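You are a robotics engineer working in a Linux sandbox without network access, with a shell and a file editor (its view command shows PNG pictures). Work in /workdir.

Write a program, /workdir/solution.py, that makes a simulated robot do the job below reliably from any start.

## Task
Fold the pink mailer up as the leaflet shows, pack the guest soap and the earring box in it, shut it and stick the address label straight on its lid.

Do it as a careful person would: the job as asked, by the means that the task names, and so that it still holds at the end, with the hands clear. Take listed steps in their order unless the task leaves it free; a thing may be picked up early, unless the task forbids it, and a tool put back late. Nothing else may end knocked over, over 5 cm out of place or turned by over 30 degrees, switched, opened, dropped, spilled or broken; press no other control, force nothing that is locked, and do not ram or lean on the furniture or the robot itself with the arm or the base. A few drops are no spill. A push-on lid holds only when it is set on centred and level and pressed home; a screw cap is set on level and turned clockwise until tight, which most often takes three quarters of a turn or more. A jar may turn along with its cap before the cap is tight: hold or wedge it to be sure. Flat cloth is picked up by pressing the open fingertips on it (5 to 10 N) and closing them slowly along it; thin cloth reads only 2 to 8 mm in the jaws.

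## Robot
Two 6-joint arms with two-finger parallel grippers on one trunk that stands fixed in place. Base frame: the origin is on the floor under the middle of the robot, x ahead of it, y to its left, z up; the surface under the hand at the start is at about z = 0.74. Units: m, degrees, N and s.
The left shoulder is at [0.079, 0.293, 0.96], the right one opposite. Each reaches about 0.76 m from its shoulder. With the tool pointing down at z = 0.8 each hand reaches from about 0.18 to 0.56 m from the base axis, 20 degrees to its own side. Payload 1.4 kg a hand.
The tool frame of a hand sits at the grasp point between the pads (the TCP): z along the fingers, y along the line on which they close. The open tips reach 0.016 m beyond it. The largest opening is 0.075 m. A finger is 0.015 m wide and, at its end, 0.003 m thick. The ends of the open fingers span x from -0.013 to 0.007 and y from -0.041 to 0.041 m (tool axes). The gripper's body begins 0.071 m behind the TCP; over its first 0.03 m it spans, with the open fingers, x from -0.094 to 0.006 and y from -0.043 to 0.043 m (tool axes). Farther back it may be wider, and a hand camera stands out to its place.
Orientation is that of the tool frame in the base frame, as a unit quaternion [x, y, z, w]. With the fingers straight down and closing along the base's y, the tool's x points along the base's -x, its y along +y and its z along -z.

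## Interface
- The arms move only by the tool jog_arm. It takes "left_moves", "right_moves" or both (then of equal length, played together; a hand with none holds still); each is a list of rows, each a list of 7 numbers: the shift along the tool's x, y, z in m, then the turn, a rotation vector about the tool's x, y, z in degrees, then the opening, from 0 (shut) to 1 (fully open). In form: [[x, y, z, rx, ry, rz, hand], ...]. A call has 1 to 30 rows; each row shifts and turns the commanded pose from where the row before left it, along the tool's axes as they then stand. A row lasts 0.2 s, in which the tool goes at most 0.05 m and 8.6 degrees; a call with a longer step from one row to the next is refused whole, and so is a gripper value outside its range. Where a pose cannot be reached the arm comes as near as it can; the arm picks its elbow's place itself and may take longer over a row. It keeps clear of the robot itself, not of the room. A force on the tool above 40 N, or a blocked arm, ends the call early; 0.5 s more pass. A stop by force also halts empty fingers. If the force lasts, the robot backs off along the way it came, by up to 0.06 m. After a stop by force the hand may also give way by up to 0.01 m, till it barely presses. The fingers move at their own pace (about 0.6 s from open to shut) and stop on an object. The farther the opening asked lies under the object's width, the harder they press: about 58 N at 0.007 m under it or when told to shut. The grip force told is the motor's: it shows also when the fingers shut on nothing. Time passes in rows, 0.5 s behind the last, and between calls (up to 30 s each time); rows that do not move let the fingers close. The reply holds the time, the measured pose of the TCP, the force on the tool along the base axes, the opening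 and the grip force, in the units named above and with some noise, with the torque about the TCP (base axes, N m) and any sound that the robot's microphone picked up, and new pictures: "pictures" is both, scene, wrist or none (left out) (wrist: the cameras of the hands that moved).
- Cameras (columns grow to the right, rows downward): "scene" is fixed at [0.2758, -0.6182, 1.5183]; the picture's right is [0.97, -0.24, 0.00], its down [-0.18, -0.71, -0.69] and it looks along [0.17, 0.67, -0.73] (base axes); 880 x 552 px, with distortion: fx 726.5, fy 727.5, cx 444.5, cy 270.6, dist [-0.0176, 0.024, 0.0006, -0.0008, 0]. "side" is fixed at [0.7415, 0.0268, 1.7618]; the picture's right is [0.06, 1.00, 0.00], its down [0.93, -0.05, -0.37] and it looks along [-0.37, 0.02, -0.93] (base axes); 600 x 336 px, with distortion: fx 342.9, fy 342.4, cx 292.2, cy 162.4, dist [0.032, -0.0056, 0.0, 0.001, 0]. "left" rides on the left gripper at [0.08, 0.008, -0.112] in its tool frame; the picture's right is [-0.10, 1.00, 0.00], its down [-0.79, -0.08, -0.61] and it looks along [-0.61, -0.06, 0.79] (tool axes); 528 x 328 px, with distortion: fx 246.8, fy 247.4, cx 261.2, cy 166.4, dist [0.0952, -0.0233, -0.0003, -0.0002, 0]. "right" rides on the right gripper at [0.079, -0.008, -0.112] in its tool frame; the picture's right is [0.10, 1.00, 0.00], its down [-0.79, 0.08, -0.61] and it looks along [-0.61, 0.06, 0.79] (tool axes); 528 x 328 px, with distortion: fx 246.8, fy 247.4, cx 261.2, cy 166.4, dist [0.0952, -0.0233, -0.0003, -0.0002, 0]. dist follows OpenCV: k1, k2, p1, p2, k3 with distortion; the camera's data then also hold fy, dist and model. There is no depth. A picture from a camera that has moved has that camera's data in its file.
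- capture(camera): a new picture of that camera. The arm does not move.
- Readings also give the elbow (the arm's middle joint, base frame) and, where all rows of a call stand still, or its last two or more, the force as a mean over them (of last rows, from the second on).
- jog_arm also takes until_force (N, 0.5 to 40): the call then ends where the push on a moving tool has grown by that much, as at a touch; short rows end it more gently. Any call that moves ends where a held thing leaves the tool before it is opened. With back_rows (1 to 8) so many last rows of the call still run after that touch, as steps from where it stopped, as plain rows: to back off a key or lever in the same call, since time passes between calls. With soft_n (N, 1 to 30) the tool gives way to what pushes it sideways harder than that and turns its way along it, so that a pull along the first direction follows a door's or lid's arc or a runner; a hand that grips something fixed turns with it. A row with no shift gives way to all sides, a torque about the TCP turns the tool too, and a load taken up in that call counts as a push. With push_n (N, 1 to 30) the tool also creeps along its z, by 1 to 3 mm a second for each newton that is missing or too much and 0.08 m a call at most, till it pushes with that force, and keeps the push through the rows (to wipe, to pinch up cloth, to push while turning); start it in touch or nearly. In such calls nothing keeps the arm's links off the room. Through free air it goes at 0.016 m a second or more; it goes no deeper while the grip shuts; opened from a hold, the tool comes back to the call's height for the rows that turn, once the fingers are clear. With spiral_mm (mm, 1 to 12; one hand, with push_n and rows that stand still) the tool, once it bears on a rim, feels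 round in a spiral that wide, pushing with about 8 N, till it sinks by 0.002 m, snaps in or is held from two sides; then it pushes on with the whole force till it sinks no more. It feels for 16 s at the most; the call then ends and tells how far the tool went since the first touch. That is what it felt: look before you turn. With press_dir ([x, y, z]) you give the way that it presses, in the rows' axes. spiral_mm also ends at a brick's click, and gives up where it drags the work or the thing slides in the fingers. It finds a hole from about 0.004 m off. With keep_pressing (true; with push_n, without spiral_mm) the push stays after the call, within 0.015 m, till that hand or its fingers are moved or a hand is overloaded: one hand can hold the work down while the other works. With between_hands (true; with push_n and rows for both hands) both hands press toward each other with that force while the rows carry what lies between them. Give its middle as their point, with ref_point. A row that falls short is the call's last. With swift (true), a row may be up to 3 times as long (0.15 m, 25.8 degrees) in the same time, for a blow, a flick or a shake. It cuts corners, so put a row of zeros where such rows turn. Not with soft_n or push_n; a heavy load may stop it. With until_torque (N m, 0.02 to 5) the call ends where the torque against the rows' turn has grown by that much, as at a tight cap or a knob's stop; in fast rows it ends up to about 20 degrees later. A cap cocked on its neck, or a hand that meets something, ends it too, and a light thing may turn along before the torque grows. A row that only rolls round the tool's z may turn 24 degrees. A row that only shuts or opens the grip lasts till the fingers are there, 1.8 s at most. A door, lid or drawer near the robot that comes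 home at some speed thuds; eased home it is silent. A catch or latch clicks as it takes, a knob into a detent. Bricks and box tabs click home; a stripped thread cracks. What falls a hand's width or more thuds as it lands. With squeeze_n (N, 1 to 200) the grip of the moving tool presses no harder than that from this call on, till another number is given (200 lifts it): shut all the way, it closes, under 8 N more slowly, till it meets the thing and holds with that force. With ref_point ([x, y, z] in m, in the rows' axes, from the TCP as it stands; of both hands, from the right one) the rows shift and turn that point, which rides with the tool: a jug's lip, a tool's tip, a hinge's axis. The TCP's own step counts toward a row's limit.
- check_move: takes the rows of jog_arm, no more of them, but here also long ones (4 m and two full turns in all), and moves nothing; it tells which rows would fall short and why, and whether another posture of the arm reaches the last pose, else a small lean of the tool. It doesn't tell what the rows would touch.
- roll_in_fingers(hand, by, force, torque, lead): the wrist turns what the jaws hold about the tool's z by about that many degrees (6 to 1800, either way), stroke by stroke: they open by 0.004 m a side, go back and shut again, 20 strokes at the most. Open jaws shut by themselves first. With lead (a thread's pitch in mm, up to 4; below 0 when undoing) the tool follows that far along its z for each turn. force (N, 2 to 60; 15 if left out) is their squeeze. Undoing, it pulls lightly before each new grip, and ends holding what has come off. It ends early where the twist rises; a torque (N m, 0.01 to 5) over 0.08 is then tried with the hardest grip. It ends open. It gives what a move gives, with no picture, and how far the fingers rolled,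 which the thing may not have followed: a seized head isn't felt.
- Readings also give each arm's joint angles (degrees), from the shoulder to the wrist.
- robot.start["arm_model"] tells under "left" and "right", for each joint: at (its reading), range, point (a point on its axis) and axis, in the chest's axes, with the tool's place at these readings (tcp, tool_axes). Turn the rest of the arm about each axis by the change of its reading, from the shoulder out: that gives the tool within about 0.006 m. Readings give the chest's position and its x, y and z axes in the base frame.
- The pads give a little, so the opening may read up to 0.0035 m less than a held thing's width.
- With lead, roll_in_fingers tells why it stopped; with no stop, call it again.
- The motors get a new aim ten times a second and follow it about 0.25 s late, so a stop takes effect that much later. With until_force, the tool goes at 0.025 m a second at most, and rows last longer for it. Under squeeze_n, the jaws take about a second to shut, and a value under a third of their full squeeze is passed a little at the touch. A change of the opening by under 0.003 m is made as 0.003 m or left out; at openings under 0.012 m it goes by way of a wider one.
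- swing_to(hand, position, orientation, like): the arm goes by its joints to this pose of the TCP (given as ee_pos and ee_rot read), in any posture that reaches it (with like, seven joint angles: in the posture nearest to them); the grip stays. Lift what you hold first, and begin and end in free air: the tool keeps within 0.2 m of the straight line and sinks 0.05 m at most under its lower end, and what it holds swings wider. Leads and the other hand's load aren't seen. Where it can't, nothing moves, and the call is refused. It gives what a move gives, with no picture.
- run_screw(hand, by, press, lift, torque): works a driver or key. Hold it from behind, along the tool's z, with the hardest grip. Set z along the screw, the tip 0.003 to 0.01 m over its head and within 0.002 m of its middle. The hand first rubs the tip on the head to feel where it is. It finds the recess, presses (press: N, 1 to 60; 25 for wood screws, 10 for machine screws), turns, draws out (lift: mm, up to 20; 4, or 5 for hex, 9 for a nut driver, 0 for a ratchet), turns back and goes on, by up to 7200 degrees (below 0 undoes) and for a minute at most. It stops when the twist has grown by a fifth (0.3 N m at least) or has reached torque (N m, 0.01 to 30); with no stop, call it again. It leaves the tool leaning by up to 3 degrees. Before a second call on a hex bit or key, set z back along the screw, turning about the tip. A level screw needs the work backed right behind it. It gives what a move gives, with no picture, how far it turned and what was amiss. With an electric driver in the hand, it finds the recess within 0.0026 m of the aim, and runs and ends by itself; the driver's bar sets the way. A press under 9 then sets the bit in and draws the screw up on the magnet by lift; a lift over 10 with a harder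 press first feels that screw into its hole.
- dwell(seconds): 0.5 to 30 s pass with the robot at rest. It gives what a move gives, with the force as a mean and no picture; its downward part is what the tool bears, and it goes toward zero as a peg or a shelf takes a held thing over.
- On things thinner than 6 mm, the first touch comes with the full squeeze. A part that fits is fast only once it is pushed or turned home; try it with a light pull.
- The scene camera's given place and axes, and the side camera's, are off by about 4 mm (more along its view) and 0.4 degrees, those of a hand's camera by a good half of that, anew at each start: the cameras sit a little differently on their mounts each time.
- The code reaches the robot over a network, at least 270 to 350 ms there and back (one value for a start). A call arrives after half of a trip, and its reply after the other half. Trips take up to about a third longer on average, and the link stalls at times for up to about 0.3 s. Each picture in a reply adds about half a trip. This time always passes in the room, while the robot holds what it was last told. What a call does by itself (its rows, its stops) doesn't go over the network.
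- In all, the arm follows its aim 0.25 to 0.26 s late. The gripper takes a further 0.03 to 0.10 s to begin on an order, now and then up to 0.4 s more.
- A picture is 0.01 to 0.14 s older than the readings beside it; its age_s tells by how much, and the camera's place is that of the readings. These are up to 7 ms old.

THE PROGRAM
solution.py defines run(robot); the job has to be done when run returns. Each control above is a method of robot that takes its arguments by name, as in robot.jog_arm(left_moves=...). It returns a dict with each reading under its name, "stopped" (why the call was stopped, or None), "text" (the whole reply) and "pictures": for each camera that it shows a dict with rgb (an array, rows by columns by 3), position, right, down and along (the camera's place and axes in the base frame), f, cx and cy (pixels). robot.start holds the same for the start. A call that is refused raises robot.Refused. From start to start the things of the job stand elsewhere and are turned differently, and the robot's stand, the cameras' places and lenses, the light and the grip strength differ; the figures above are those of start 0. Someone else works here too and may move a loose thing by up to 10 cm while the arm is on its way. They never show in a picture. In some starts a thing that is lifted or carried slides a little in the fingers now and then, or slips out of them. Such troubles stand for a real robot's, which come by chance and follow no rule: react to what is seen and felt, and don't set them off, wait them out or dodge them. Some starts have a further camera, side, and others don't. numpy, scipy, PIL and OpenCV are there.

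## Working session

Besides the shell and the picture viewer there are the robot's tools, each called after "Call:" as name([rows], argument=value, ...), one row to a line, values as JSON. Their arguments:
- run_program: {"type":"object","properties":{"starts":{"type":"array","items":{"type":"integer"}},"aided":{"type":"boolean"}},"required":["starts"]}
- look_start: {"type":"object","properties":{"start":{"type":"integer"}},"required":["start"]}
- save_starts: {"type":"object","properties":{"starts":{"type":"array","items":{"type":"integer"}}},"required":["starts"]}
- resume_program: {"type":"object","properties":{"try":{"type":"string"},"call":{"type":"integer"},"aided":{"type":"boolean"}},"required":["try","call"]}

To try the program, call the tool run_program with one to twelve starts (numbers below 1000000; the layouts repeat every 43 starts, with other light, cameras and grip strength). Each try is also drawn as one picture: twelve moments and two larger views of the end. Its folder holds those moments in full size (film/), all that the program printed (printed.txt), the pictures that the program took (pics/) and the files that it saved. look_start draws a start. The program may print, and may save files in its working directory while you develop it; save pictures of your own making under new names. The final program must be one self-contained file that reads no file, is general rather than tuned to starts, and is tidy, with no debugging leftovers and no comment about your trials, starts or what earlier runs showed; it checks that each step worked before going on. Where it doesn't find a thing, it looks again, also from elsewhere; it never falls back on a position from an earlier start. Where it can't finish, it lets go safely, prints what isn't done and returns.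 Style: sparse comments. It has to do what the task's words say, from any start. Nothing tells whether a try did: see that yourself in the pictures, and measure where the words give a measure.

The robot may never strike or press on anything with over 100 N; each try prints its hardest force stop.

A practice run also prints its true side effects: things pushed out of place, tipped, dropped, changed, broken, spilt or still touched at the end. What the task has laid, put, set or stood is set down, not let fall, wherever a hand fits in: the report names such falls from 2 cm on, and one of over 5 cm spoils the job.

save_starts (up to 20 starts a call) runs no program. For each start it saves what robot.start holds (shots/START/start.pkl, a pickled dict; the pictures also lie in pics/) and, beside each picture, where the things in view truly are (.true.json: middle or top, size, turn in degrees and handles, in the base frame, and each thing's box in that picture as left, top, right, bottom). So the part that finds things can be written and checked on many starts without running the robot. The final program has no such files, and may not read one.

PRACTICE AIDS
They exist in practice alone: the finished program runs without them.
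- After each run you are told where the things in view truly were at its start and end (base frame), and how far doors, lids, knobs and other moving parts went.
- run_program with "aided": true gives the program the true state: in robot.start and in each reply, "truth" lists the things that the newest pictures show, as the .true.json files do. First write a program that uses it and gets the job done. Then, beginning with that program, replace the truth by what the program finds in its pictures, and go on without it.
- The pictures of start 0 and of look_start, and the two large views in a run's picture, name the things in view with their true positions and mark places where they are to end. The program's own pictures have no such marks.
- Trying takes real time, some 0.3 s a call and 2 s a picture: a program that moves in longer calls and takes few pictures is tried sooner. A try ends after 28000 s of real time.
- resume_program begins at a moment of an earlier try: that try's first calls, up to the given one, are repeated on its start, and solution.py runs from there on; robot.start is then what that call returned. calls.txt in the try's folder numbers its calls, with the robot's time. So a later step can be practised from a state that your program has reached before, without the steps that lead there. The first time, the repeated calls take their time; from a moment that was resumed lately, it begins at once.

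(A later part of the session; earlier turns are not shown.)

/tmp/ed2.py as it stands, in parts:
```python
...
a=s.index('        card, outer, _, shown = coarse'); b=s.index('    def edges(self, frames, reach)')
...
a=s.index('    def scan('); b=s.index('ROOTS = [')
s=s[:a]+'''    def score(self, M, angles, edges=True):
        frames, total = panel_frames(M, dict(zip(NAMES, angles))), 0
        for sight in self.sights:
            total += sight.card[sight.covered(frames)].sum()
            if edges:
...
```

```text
truly, parts that move: pink mailer back wall turns from 90 (shut) to 0 (open) degrees: -0 at the start, -0.1 to 92.7 on the way, 91.2 at the end; pink mailer right back ear turns from 90 (shut) to 0 (open) degrees: 0 at the start, 0 to 172 on the way, 89.5 at the end; pink mailer right outer wall turns from 90 (shut) to 0 (open) degrees: -0 at the start, -0 to 90.4 on the way, 89.5 at the end; pink mailer lid turns from 90 (shut) to 0 (open) degrees: -0 at the start, -3.3 to 91.5 on the way, 91.5 at the end; pink mailer front wall turns from 90 (shut) to 0 (open) degrees: 0 at the start, 0 to 155 on the way, 89.3 at the end; pink mailer left back ear turns from 90 (shut) to 0 (open) degrees: 0 at the start, 0 to 172 on the way, 89.5 at the end; pink mailer right lid wing turns from 90 (shut) to 0 (open) degrees: 0 at the start, 0 to 172 on the way, 103.1 at the end; pink mailer left outer wall turns from 90 (shut) to 0 (open) degrees: -0 at the start, -0 to 90.4 on the way, 89.7 at the end
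trying again: a flap is out of reach
The mailer is packed, shut and labelled.

start 342: the program ran to its end; ended at 776 s after 255 calls; force stops 0; side effects: none; picture: runs/068_start342/film.png
truly, at the start (base frame, m): pink mailer middle [0.454, -0.046, 0.741], turned -31.0 degrees; guest soap middle [0.51, 0.408, 0.749], turned 47.0 degrees; pink mailer inside top [0.456, -0.043, 0.743], turned -31.0 degrees; earring box middle [0.396, 0.364, 0.749], turned -163.0 degrees; address label middle [0.441, -0.35, 0.815], turned -90.0 degrees; label feeder middle [0.491, -0.35, 0.777], turned -90.0 degrees; pink mailer left inner wall middle [0.29, 0.051, 0.741], turned to -0.0 degrees (shut 90.0, open 0.0); pink mailer left wall top middle [0.318, 0.034, 0.741], turned to -0.0 degrees (shut 90.0, open 0.0); pink mailer left back ear middle [0.398, 0.08, 0.741], turned to 0.0 degrees (shut 90.0, open 0.0); pink mailer left outer wall middle [0.347, 0.017, 0.741], turned to -0.0 degrees (shut 90.0, open 0.0); pink mailer left lid wing middle [0.447, 0.147, 0.741], turned to 0.0 degrees (shut 90.0, open 0.0); pink mailer left front ear middle [0.316, -0.058, 0.741], turned to -0.0 degrees (shut 90.0, open 0.0); pink mailer back wall middle [0.496, 0.025, 0.741], turned to -0.0 degrees (shut 90.0, open 0.0); pink mailer lid middle [0.537, 0.094, 0.741], turned to -0.0 degrees (shut 90.0, open 0.0); pink mailer tuck flap middle [0.576, 0.16, 0.741], turned to -0.0 degrees (shut 90.0, open 0.0); pink mailer front wall middle [0.412, -0.117, 0.741], turned to 0.0 degrees (shut 90.0, open 0.0)
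truly, at the end (base frame, m): pink mailer middle [0.413, 0.012, 0.741], turned -55.0 degrees; guest soap middle [0.392, 0.04, 0.752], turned 38.0 degrees; pink mailer inside top [0.417, 0.015, 0.743], turned -55.0 degrees; address label middle [0.423, -0.006, 0.802], turned -56.0 degrees; pink mailer left wall top middle [0.361, 0.086, 0.803], turned to 82.3 degrees (shut 90.0, open 0.0); pink mailer left back ear middle [0.385, 0.102, 0.77], turned to 89.5 degrees (shut 90.0, open 0.0); pink mailer left outer wall middle [0.36, 0.089, 0.772], turned to 89.6 degrees (shut 90.0, open 0.0); pink mailer left inner wall middle [0.364, 0.083, 0.774], turned to 96.9 degrees (shut 90.0, open 0.0); pink mailer left lid wing middle [0.37, 0.076, 0.778], turned to 101.8 degrees (shut 90.0, open 0.0); pink mailer right wall top middle [0.465, -0.062, 0.802], turned to 93.6 degrees (shut 90.0, open 0.0); pink mailer left front ear middle [0.338, 0.069, 0.771], turned to 89.8 degrees (shut 90.0, open 0.0); pink mailer right front ear middle [0.441, -0.078, 0.771], turned to 89.5 degrees (shut 90.0, open 0.0); pink mailer front wall middle [0.371, -0.018, 0.772], turned to 89.2 degrees (shut 90.0, open 0.0); pink mailer right lid wing middle [0.458, -0.05, 0.778], turned to 103.1 degrees (shut 90.0, open 0.0); pink mailer tuck flap middle [0.373, -0.016, 0.771], turned to 88.1 degrees (shut 90.0, open 0.0); pink mailer right outer wall middle [0.467, -0.064, 0.772], turned to 89.6 degrees (shut 90.0, open 0.0)
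truly, parts that move: pink mailer left inner wall turns from 90 (shut) to 0 (open) degrees: -0 at the start, -0 to 110 on the way, 96.9 at the end; pink mailer left wall top turns from 90 (shut) to 0 (open) degrees: -0 at the start, -0 to 99.3 on the way, 82.3 at the end; pink mailer left back ear turns from 90 (shut) to 0 (open) degrees: 0 at the start, 0 to 172 on the way, 89.5 at the end; pink mailer left outer wall turns from 90 (shut) to 0 (open) degrees: -0 at the start, -0 to 90.4 on the way, 89.6 at the end; pink mailer left lid wing turns from 90 (shut) to 0 (open) degrees: 0 at the start, 0 to 172 on the way, 101.8 at the end; pink mailer left front ear turns from 90 (shut) to 0 (open) degrees: -0 at the start, -36.5 to 172 on the way, 89.8 at the end; pink mailer back wall turns from 90 (shut) to 0 (open) degrees: -0 at the start, -0 to 92.4 on the way, 91.2 at the end; pink mailer lid turns from 90 (shut) to 0 (open) degrees: -0 at the start, -4 to 91.5 on the way, 91.5 at the end
The mailer is packed, shut and labelled.
```

```bash
cd /workdir; ls; cmp solution.py dev/final_068.py && echo same; ls runs | tail -14; wc -l solution.py
```

```text
dev
out
pics
runs
shots
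solution.py
start0
same
067_start73
068_start301
068_start304
068_start309
068_start310
068_start316
068_start317
068_start319
068_start321
068_start328
068_start331
068_start335
068_start342
zz
2418 solution.py
```

View /workdir/runs/068_start301/film.png

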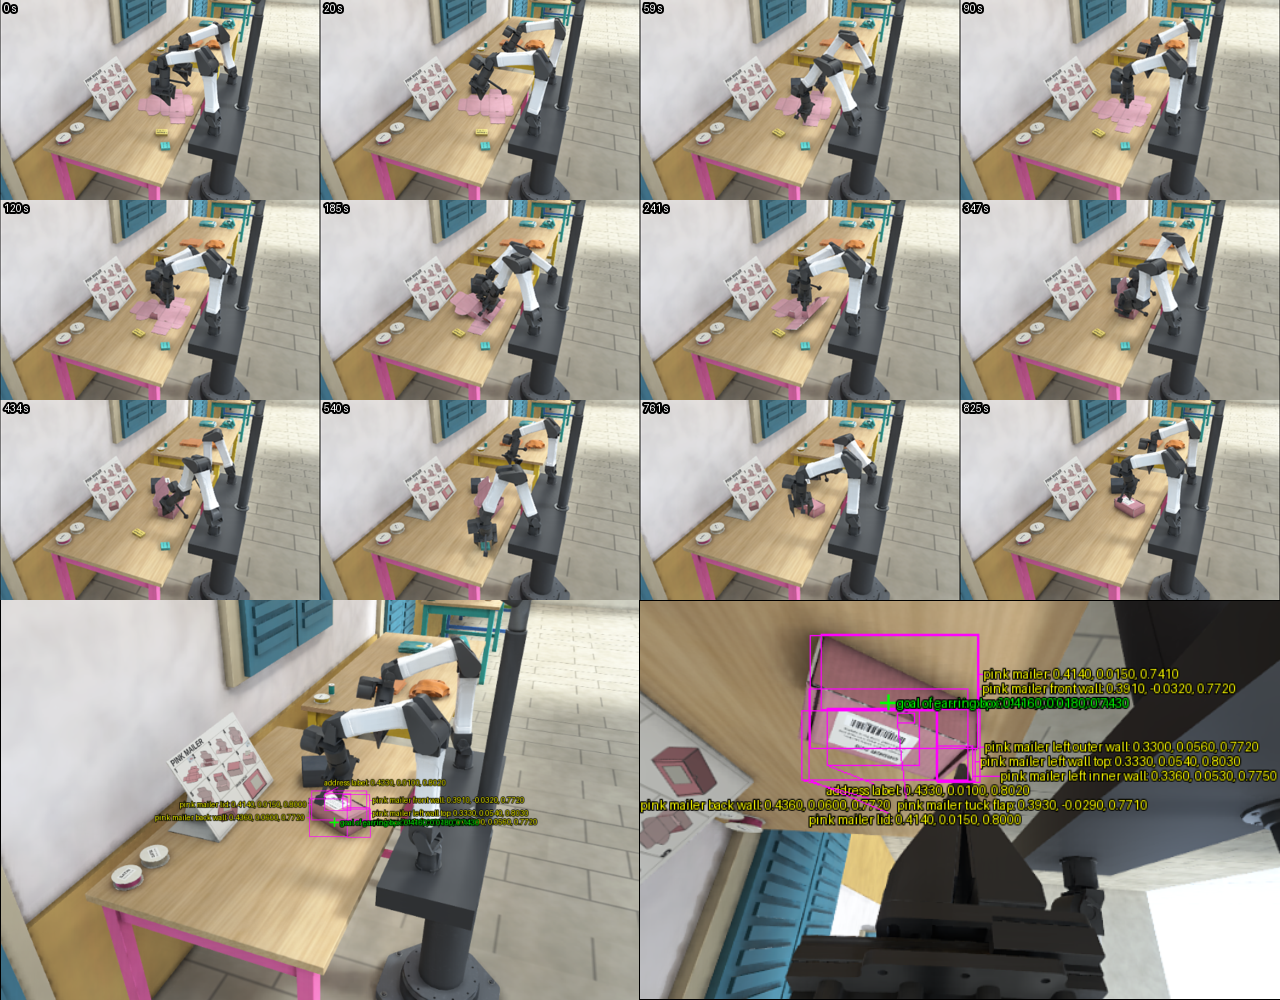

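View /workdir/runs/068_start309/film.png

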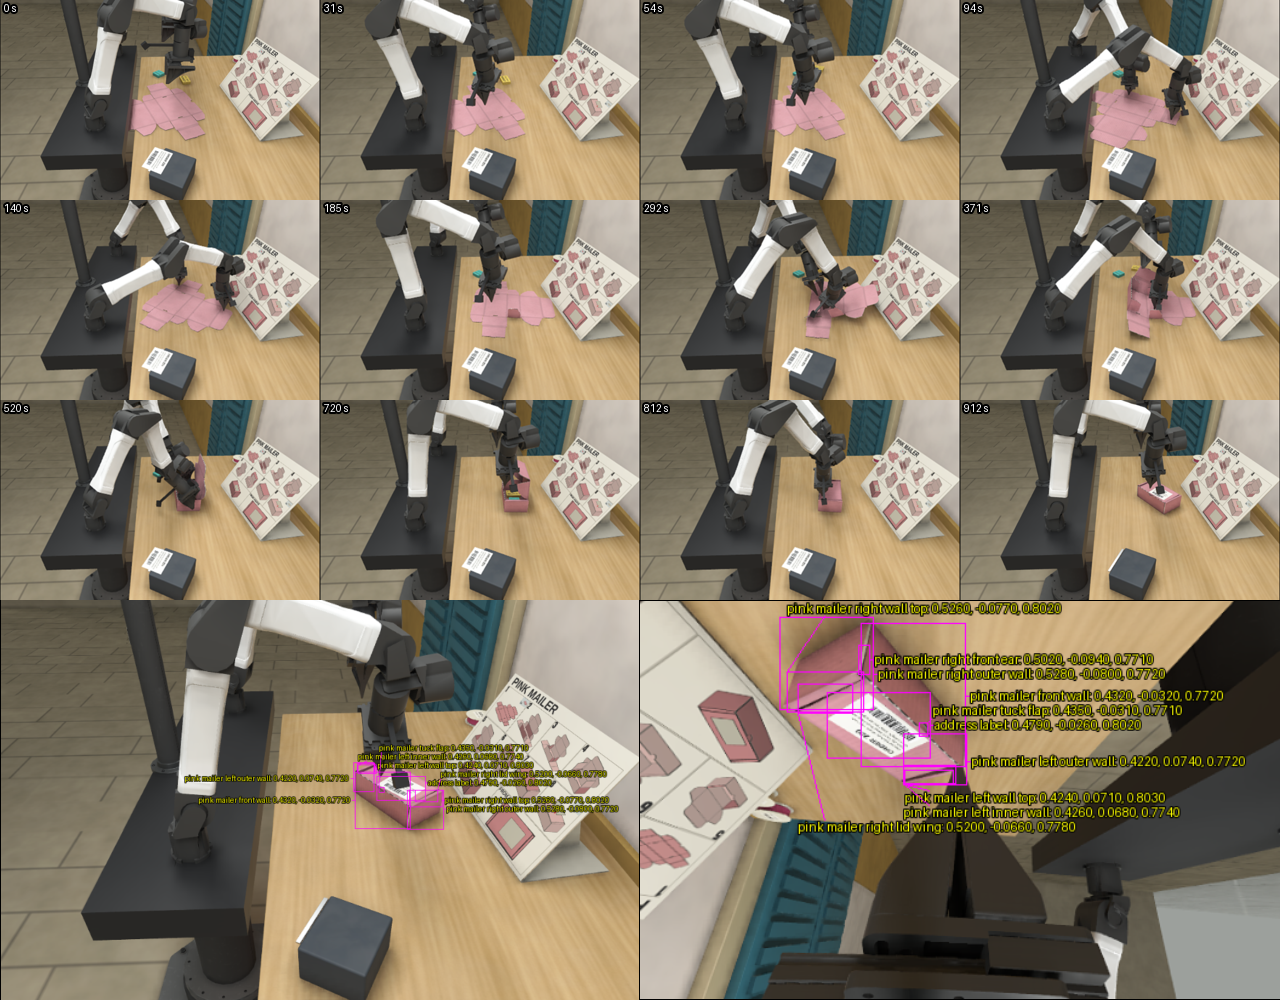

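```bash
cd /workdir; for s in 310 328 342 301 309; do echo == $s; cat runs/068_start$s/printed.txt | head -20; ls runs/068_start$s/pics | grep png | tr '\n' ' ' | cut -c1-1500; echo; done; cat /tmp/up.py; ls runs/068_start310/film
```

```text
== 310
trying again: stopped in row 8 (left hand): the force on the tool passed its limit at 40 N (the readings are from after the stop); the commanded pose is now the measured one
The mailer is packed, shut and labelled.
000_left.png 000_right.png 000_scene.png 000_side.png 001_left.png 001_right.png 002_left.png 002_right.png 004_left.png 004_right.png 005_left.png 005_right.png 007_left.png 007_right.png 007_scene.png 008_left.png 008_right.png 008_scene.png 010_right.png 011_left.png 011_right.png 013_left.png 014_left.png 024_left.png 024_right.png 029_left.png 029_right.png 031_left.png 031_right.png 034_left.png 035_right.png 038_left.png 038_right.png 042_left.png 042_right.png 045_left.png 045_right.png 048_left.png 048_right.png 052_left.png 052_right.png 055_left.png 056_right.png 058_left.png 058_right.png 060_left.png 062_left.png 064_left.png 073_left.png 073_right.png 077_left.png 077_right.png 078_left.png 078_right.png 082_left.png 083_right.png 085_left.png 085_right.png 088_left.png 088_right.png 089_left.png 089_right.png 096_left.png 096_right.png 097_left.png 097_right.png 104_left.png 104_right.png 107_right.png 108_left.png 113_left.png 113_right.png 114_left.png 114_right.png 117_right.png 118_left.png 120_left.png 121_right.png 123_left.png 124_right.png 133_left.png 133_right.png 134_left.png 134_right.png 139_left.png 139_right.png 140_left.png 140_right.png 145_left.png 145_right.png 147_right.png 148_left.png 151_left.png 151_right.png 152_left.png 152_right.png 155_left.png 155_right.png 157_left.png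 157_right.png 160_left.png 160_right.png 164_left.png 165_right.png 168_left.png 168_right.png 170_right.png 171_left.png 172_right.png 173_left.png 175_left.png 176

== 328
The mailer is packed, shut and labelled.
000_left.png 000_right.png 000_scene.png 000_side.png 001_left.png 001_right.png 002_left.png 002_right.png 004_left.png 004_right.png 005_left.png 005_right.png 007_left.png 007_right.png 007_scene.png 008_left.png 008_right.png 008_scene.png 010_right.png 011_left.png 011_right.png 013_left.png 023_left.png 023_right.png 028_left.png 028_right.png 031_left.png 031_right.png 035_left.png 035_right.png 038_left.png 038_right.png 041_left.png 041_right.png 043_left.png 043_right.png 045_left.png 045_right.png 052_left.png 052_right.png 054_left.png 054_right.png 061_left.png 061_right.png 064_right.png 065_left.png 069_left.png 069_right.png 071_left.png 071_right.png 074_right.png 075_left.png 077_left.png 078_right.png 081_left.png 082_right.png 084_left.png 085_right.png 092_left.png 092_right.png 093_left.png 093_right.png 098_left.png 098_right.png 099_left.png 099_right.png 104_left.png 104_right.png 106_left.png 106_right.png 110_left.png 110_right.png 111_left.png 111_right.png 115_left.png 115_right.png 117_left.png 118_right.png 121_left.png 122_right.png 124_left.png 124_right.png 126_left.png 127_right.png 130_left.png 130_right.png 131_right.png 132_left.png 133_right.png 134_left.png 136_left.png 138_right.png 142_left.png 143_right.png 152_left.png 153_right.png 158_right.png 159_left.png 165_left.png 166_right.png 167_left.png 167_right.png 170_left.png 171_right.png 174_left.png 174_right.png 177_left.png 178_right.png 181_left.png 188_left.png 193_left.png 19

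== 342
The mailer is packed, shut and labelled.
000_left.png 000_right.png 000_scene.png 000_side.png 001_left.png 001_right.png 002_left.png 002_right.png 004_left.png 004_right.png 005_left.png 005_right.png 007_left.png 007_right.png 007_scene.png 008_left.png 008_right.png 008_scene.png 010_right.png 011_left.png 011_right.png 016_left.png 016_right.png 019_left.png 019_right.png 022_left.png 023_right.png 025_left.png 025_right.png 030_left.png 030_right.png 032_left.png 032_right.png 034_left.png 034_right.png 041_left.png 041_right.png 043_left.png 043_right.png 050_left.png 050_right.png 053_right.png 055_left.png 061_left.png 061_right.png 062_left.png 062_right.png 065_right.png 067_left.png 069_left.png 070_right.png 073_left.png 074_right.png 083_left.png 083_right.png 084_left.png 084_right.png 090_left.png 090_right.png 091_left.png 091_right.png 097_left.png 097_right.png 099_right.png 100_left.png 103_left.png 103_right.png 104_left.png 104_right.png 108_left.png 108_right.png 109_left.png 109_right.png 113_left.png 113_right.png 117_left.png 118_right.png 120_left.png 120_right.png 122_left.png 123_right.png 125_left.png 125_right.png 127_right.png 128_left.png 129_right.png 130_left.png 132_left.png 133_right.png 135_left.png 136_right.png 141_left.png 142_right.png 151_left.png 152_right.png 157_right.png 158_left.png 172_left.png 173_right.png 174_left.png 174_right.png 177_left.png 177_right.png 180_left.png 181_left.png 185_left.png 186_right.png 192_left.png 192_right.png 194_left.png 196_left.png 19

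== 301
The mailer is packed, shut and labelled.
000_left.png 000_right.png 000_scene.png 000_side.png 001_left.png 001_right.png 002_left.png 002_right.png 004_left.png 004_right.png 005_left.png 005_right.png 007_left.png 007_right.png 007_scene.png 008_left.png 008_right.png 008_scene.png 010_right.png 011_left.png 011_right.png 013_left.png 023_left.png 023_right.png 028_left.png 028_right.png 029_left.png 029_right.png 032_left.png 032_right.png 033_left.png 033_right.png 040_left.png 040_right.png 042_left.png 042_right.png 049_left.png 049_right.png 052_right.png 054_left.png 060_left.png 060_right.png 061_left.png 061_right.png 064_right.png 066_left.png 068_left.png 069_right.png 078_left.png 078_right.png 079_left.png 079_right.png 085_left.png 085_right.png 086_left.png 086_right.png 091_left.png 091_right.png 094_right.png 095_left.png 096_right.png 097_left.png 099_left.png 099_right.png 100_left.png 100_right.png 104_left.png 104_right.png 105_left.png 105_right.png 109_left.png 109_right.png 113_left.png 114_right.png 116_left.png 116_right.png 119_left.png 120_right.png 122_left.png 122_right.png 123_right.png 124_left.png 126_right.png 127_left.png 129_left.png 130_right.png 135_left.png 136_right.png 174_left.png 175_right.png 180_right.png 181_left.png 201_left.png 202_right.png 203_left.png 203_right.png 206_left.png 206_right.png 208_left.png 213_left.png 214_right.png 219_left.png 219_right.png 221_left.png 226_left.png 227_right.png 232_left.png 232_right.png 233_left.png 235_right.png 240_left.png 24

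== 309
trying again: the guest soap slipped out of the fingers
The mailer is packed, shut and labelled.
000_left.png 000_right.png 000_scene.png 000_side.png 001_left.png 001_right.png 002_left.png 002_right.png 004_left.png 004_right.png 005_left.png 005_right.png 007_left.png 007_right.png 007_scene.png 008_left.png 008_right.png 008_scene.png 010_left.png 013_right.png 014_left.png 014_right.png 016_left.png 026_left.png 026_right.png 031_left.png 031_right.png 034_left.png 035_right.png 037_left.png 037_right.png 042_left.png 042_right.png 044_left.png 044_right.png 049_left.png 049_right.png 051_left.png 051_right.png 056_left.png 056_right.png 058_left.png 058_right.png 061_left.png 061_right.png 065_left.png 065_right.png 068_left.png 068_right.png 070_left.png 072_right.png 074_left.png 074_right.png 078_left.png 078_right.png 079_left.png 079_right.png 082_left.png 082_right.png 083_left.png 083_right.png 089_left.png 089_right.png 091_left.png 091_right.png 097_left.png 097_right.png 100_right.png 101_left.png 106_left.png 106_right.png 107_left.png 107_right.png 110_right.png 111_left.png 113_left.png 114_right.png 116_left.png 117_right.png 126_left.png 126_right.png 128_right.png 129_left.png 132_left.png 132_right.png 133_left.png 133_right.png 138_left.png 138_right.png 139_left.png 139_right.png 144_left.png 144_right.png 145_left.png 145_right.png 149_left.png 149_right.png 150_left.png 150_right.png 154_left.png 154_right.png 156_left.png 157_right.png 159_left.png 160_right.png 163_left.png 163_right.png 165_left.png 166_right.png 168_left.png 168_right.png 1

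import sys,cv2,numpy as np
ims=[]
for a in sys.argv[2:]:
    im=cv2.resize(cv2.imread(f'/workdir/runs/{sys.argv[1]}/pics/{a}.png'),(528,328),interpolation=cv2.INTER_AREA); cv2.putText(im,a,(4,14),0,.5,(0,255,255),1); ims.append(im)
ims+=[ims[0]*0]*(-len(ims)%3); cv2.imwrite('/workdir/out/a.png',np.vstack([np.hstack(ims[i:i+3]) for i in range(0,len(ims),3)]))
00_0s.png
01_33s.png
02_56s.png
03_99s.png
04_133s.png
05_189s.png
06_238s.png
07_358s.png
08_450s.png
09_625s.png
10_733s.png
11_830s.png
```

```bash
cd /workdir; cat > /tmp/strip.py <<'E'
import sys,cv2,numpy as np,glob,os
rows=[]
for run,lo,hi in [(a.split(':')[0],float(a.split(':')[1]),float(a.split(':')[2])) for a in sys.argv[1:]]:
    fs=sorted(glob.glob(f'/workdir/runs/{run}/pics/*_left.png')+glob.glob(f'/workdir/runs/{run}/pics/*_right.png'))
    n=len(fs); sel=[fs[int(i)] for i in np.linspace(lo*n,hi*n,8)]
    ims=[]
    for f in sel:
        im=cv2.resize(cv2.imread(f),(352,219),interpolation=cv2.INTER_AREA); cv2.putText(im,run[-3:]+' '+os.path.basename(f)[:-4],(4,14),0,.5,(0,255,255),1); ims.append(im)
    rows+= [np.hstack(ims[:4]),np.hstack(ims[4:])]
cv2.imwrite('/workdir/out/a.png',np.vstack(rows))
E
python3 /tmp/strip.py 068_start310:0.74:0.84 068_start328:0.72:0.83 068_start342:0.72:0.83
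```

```text
(no output)
```

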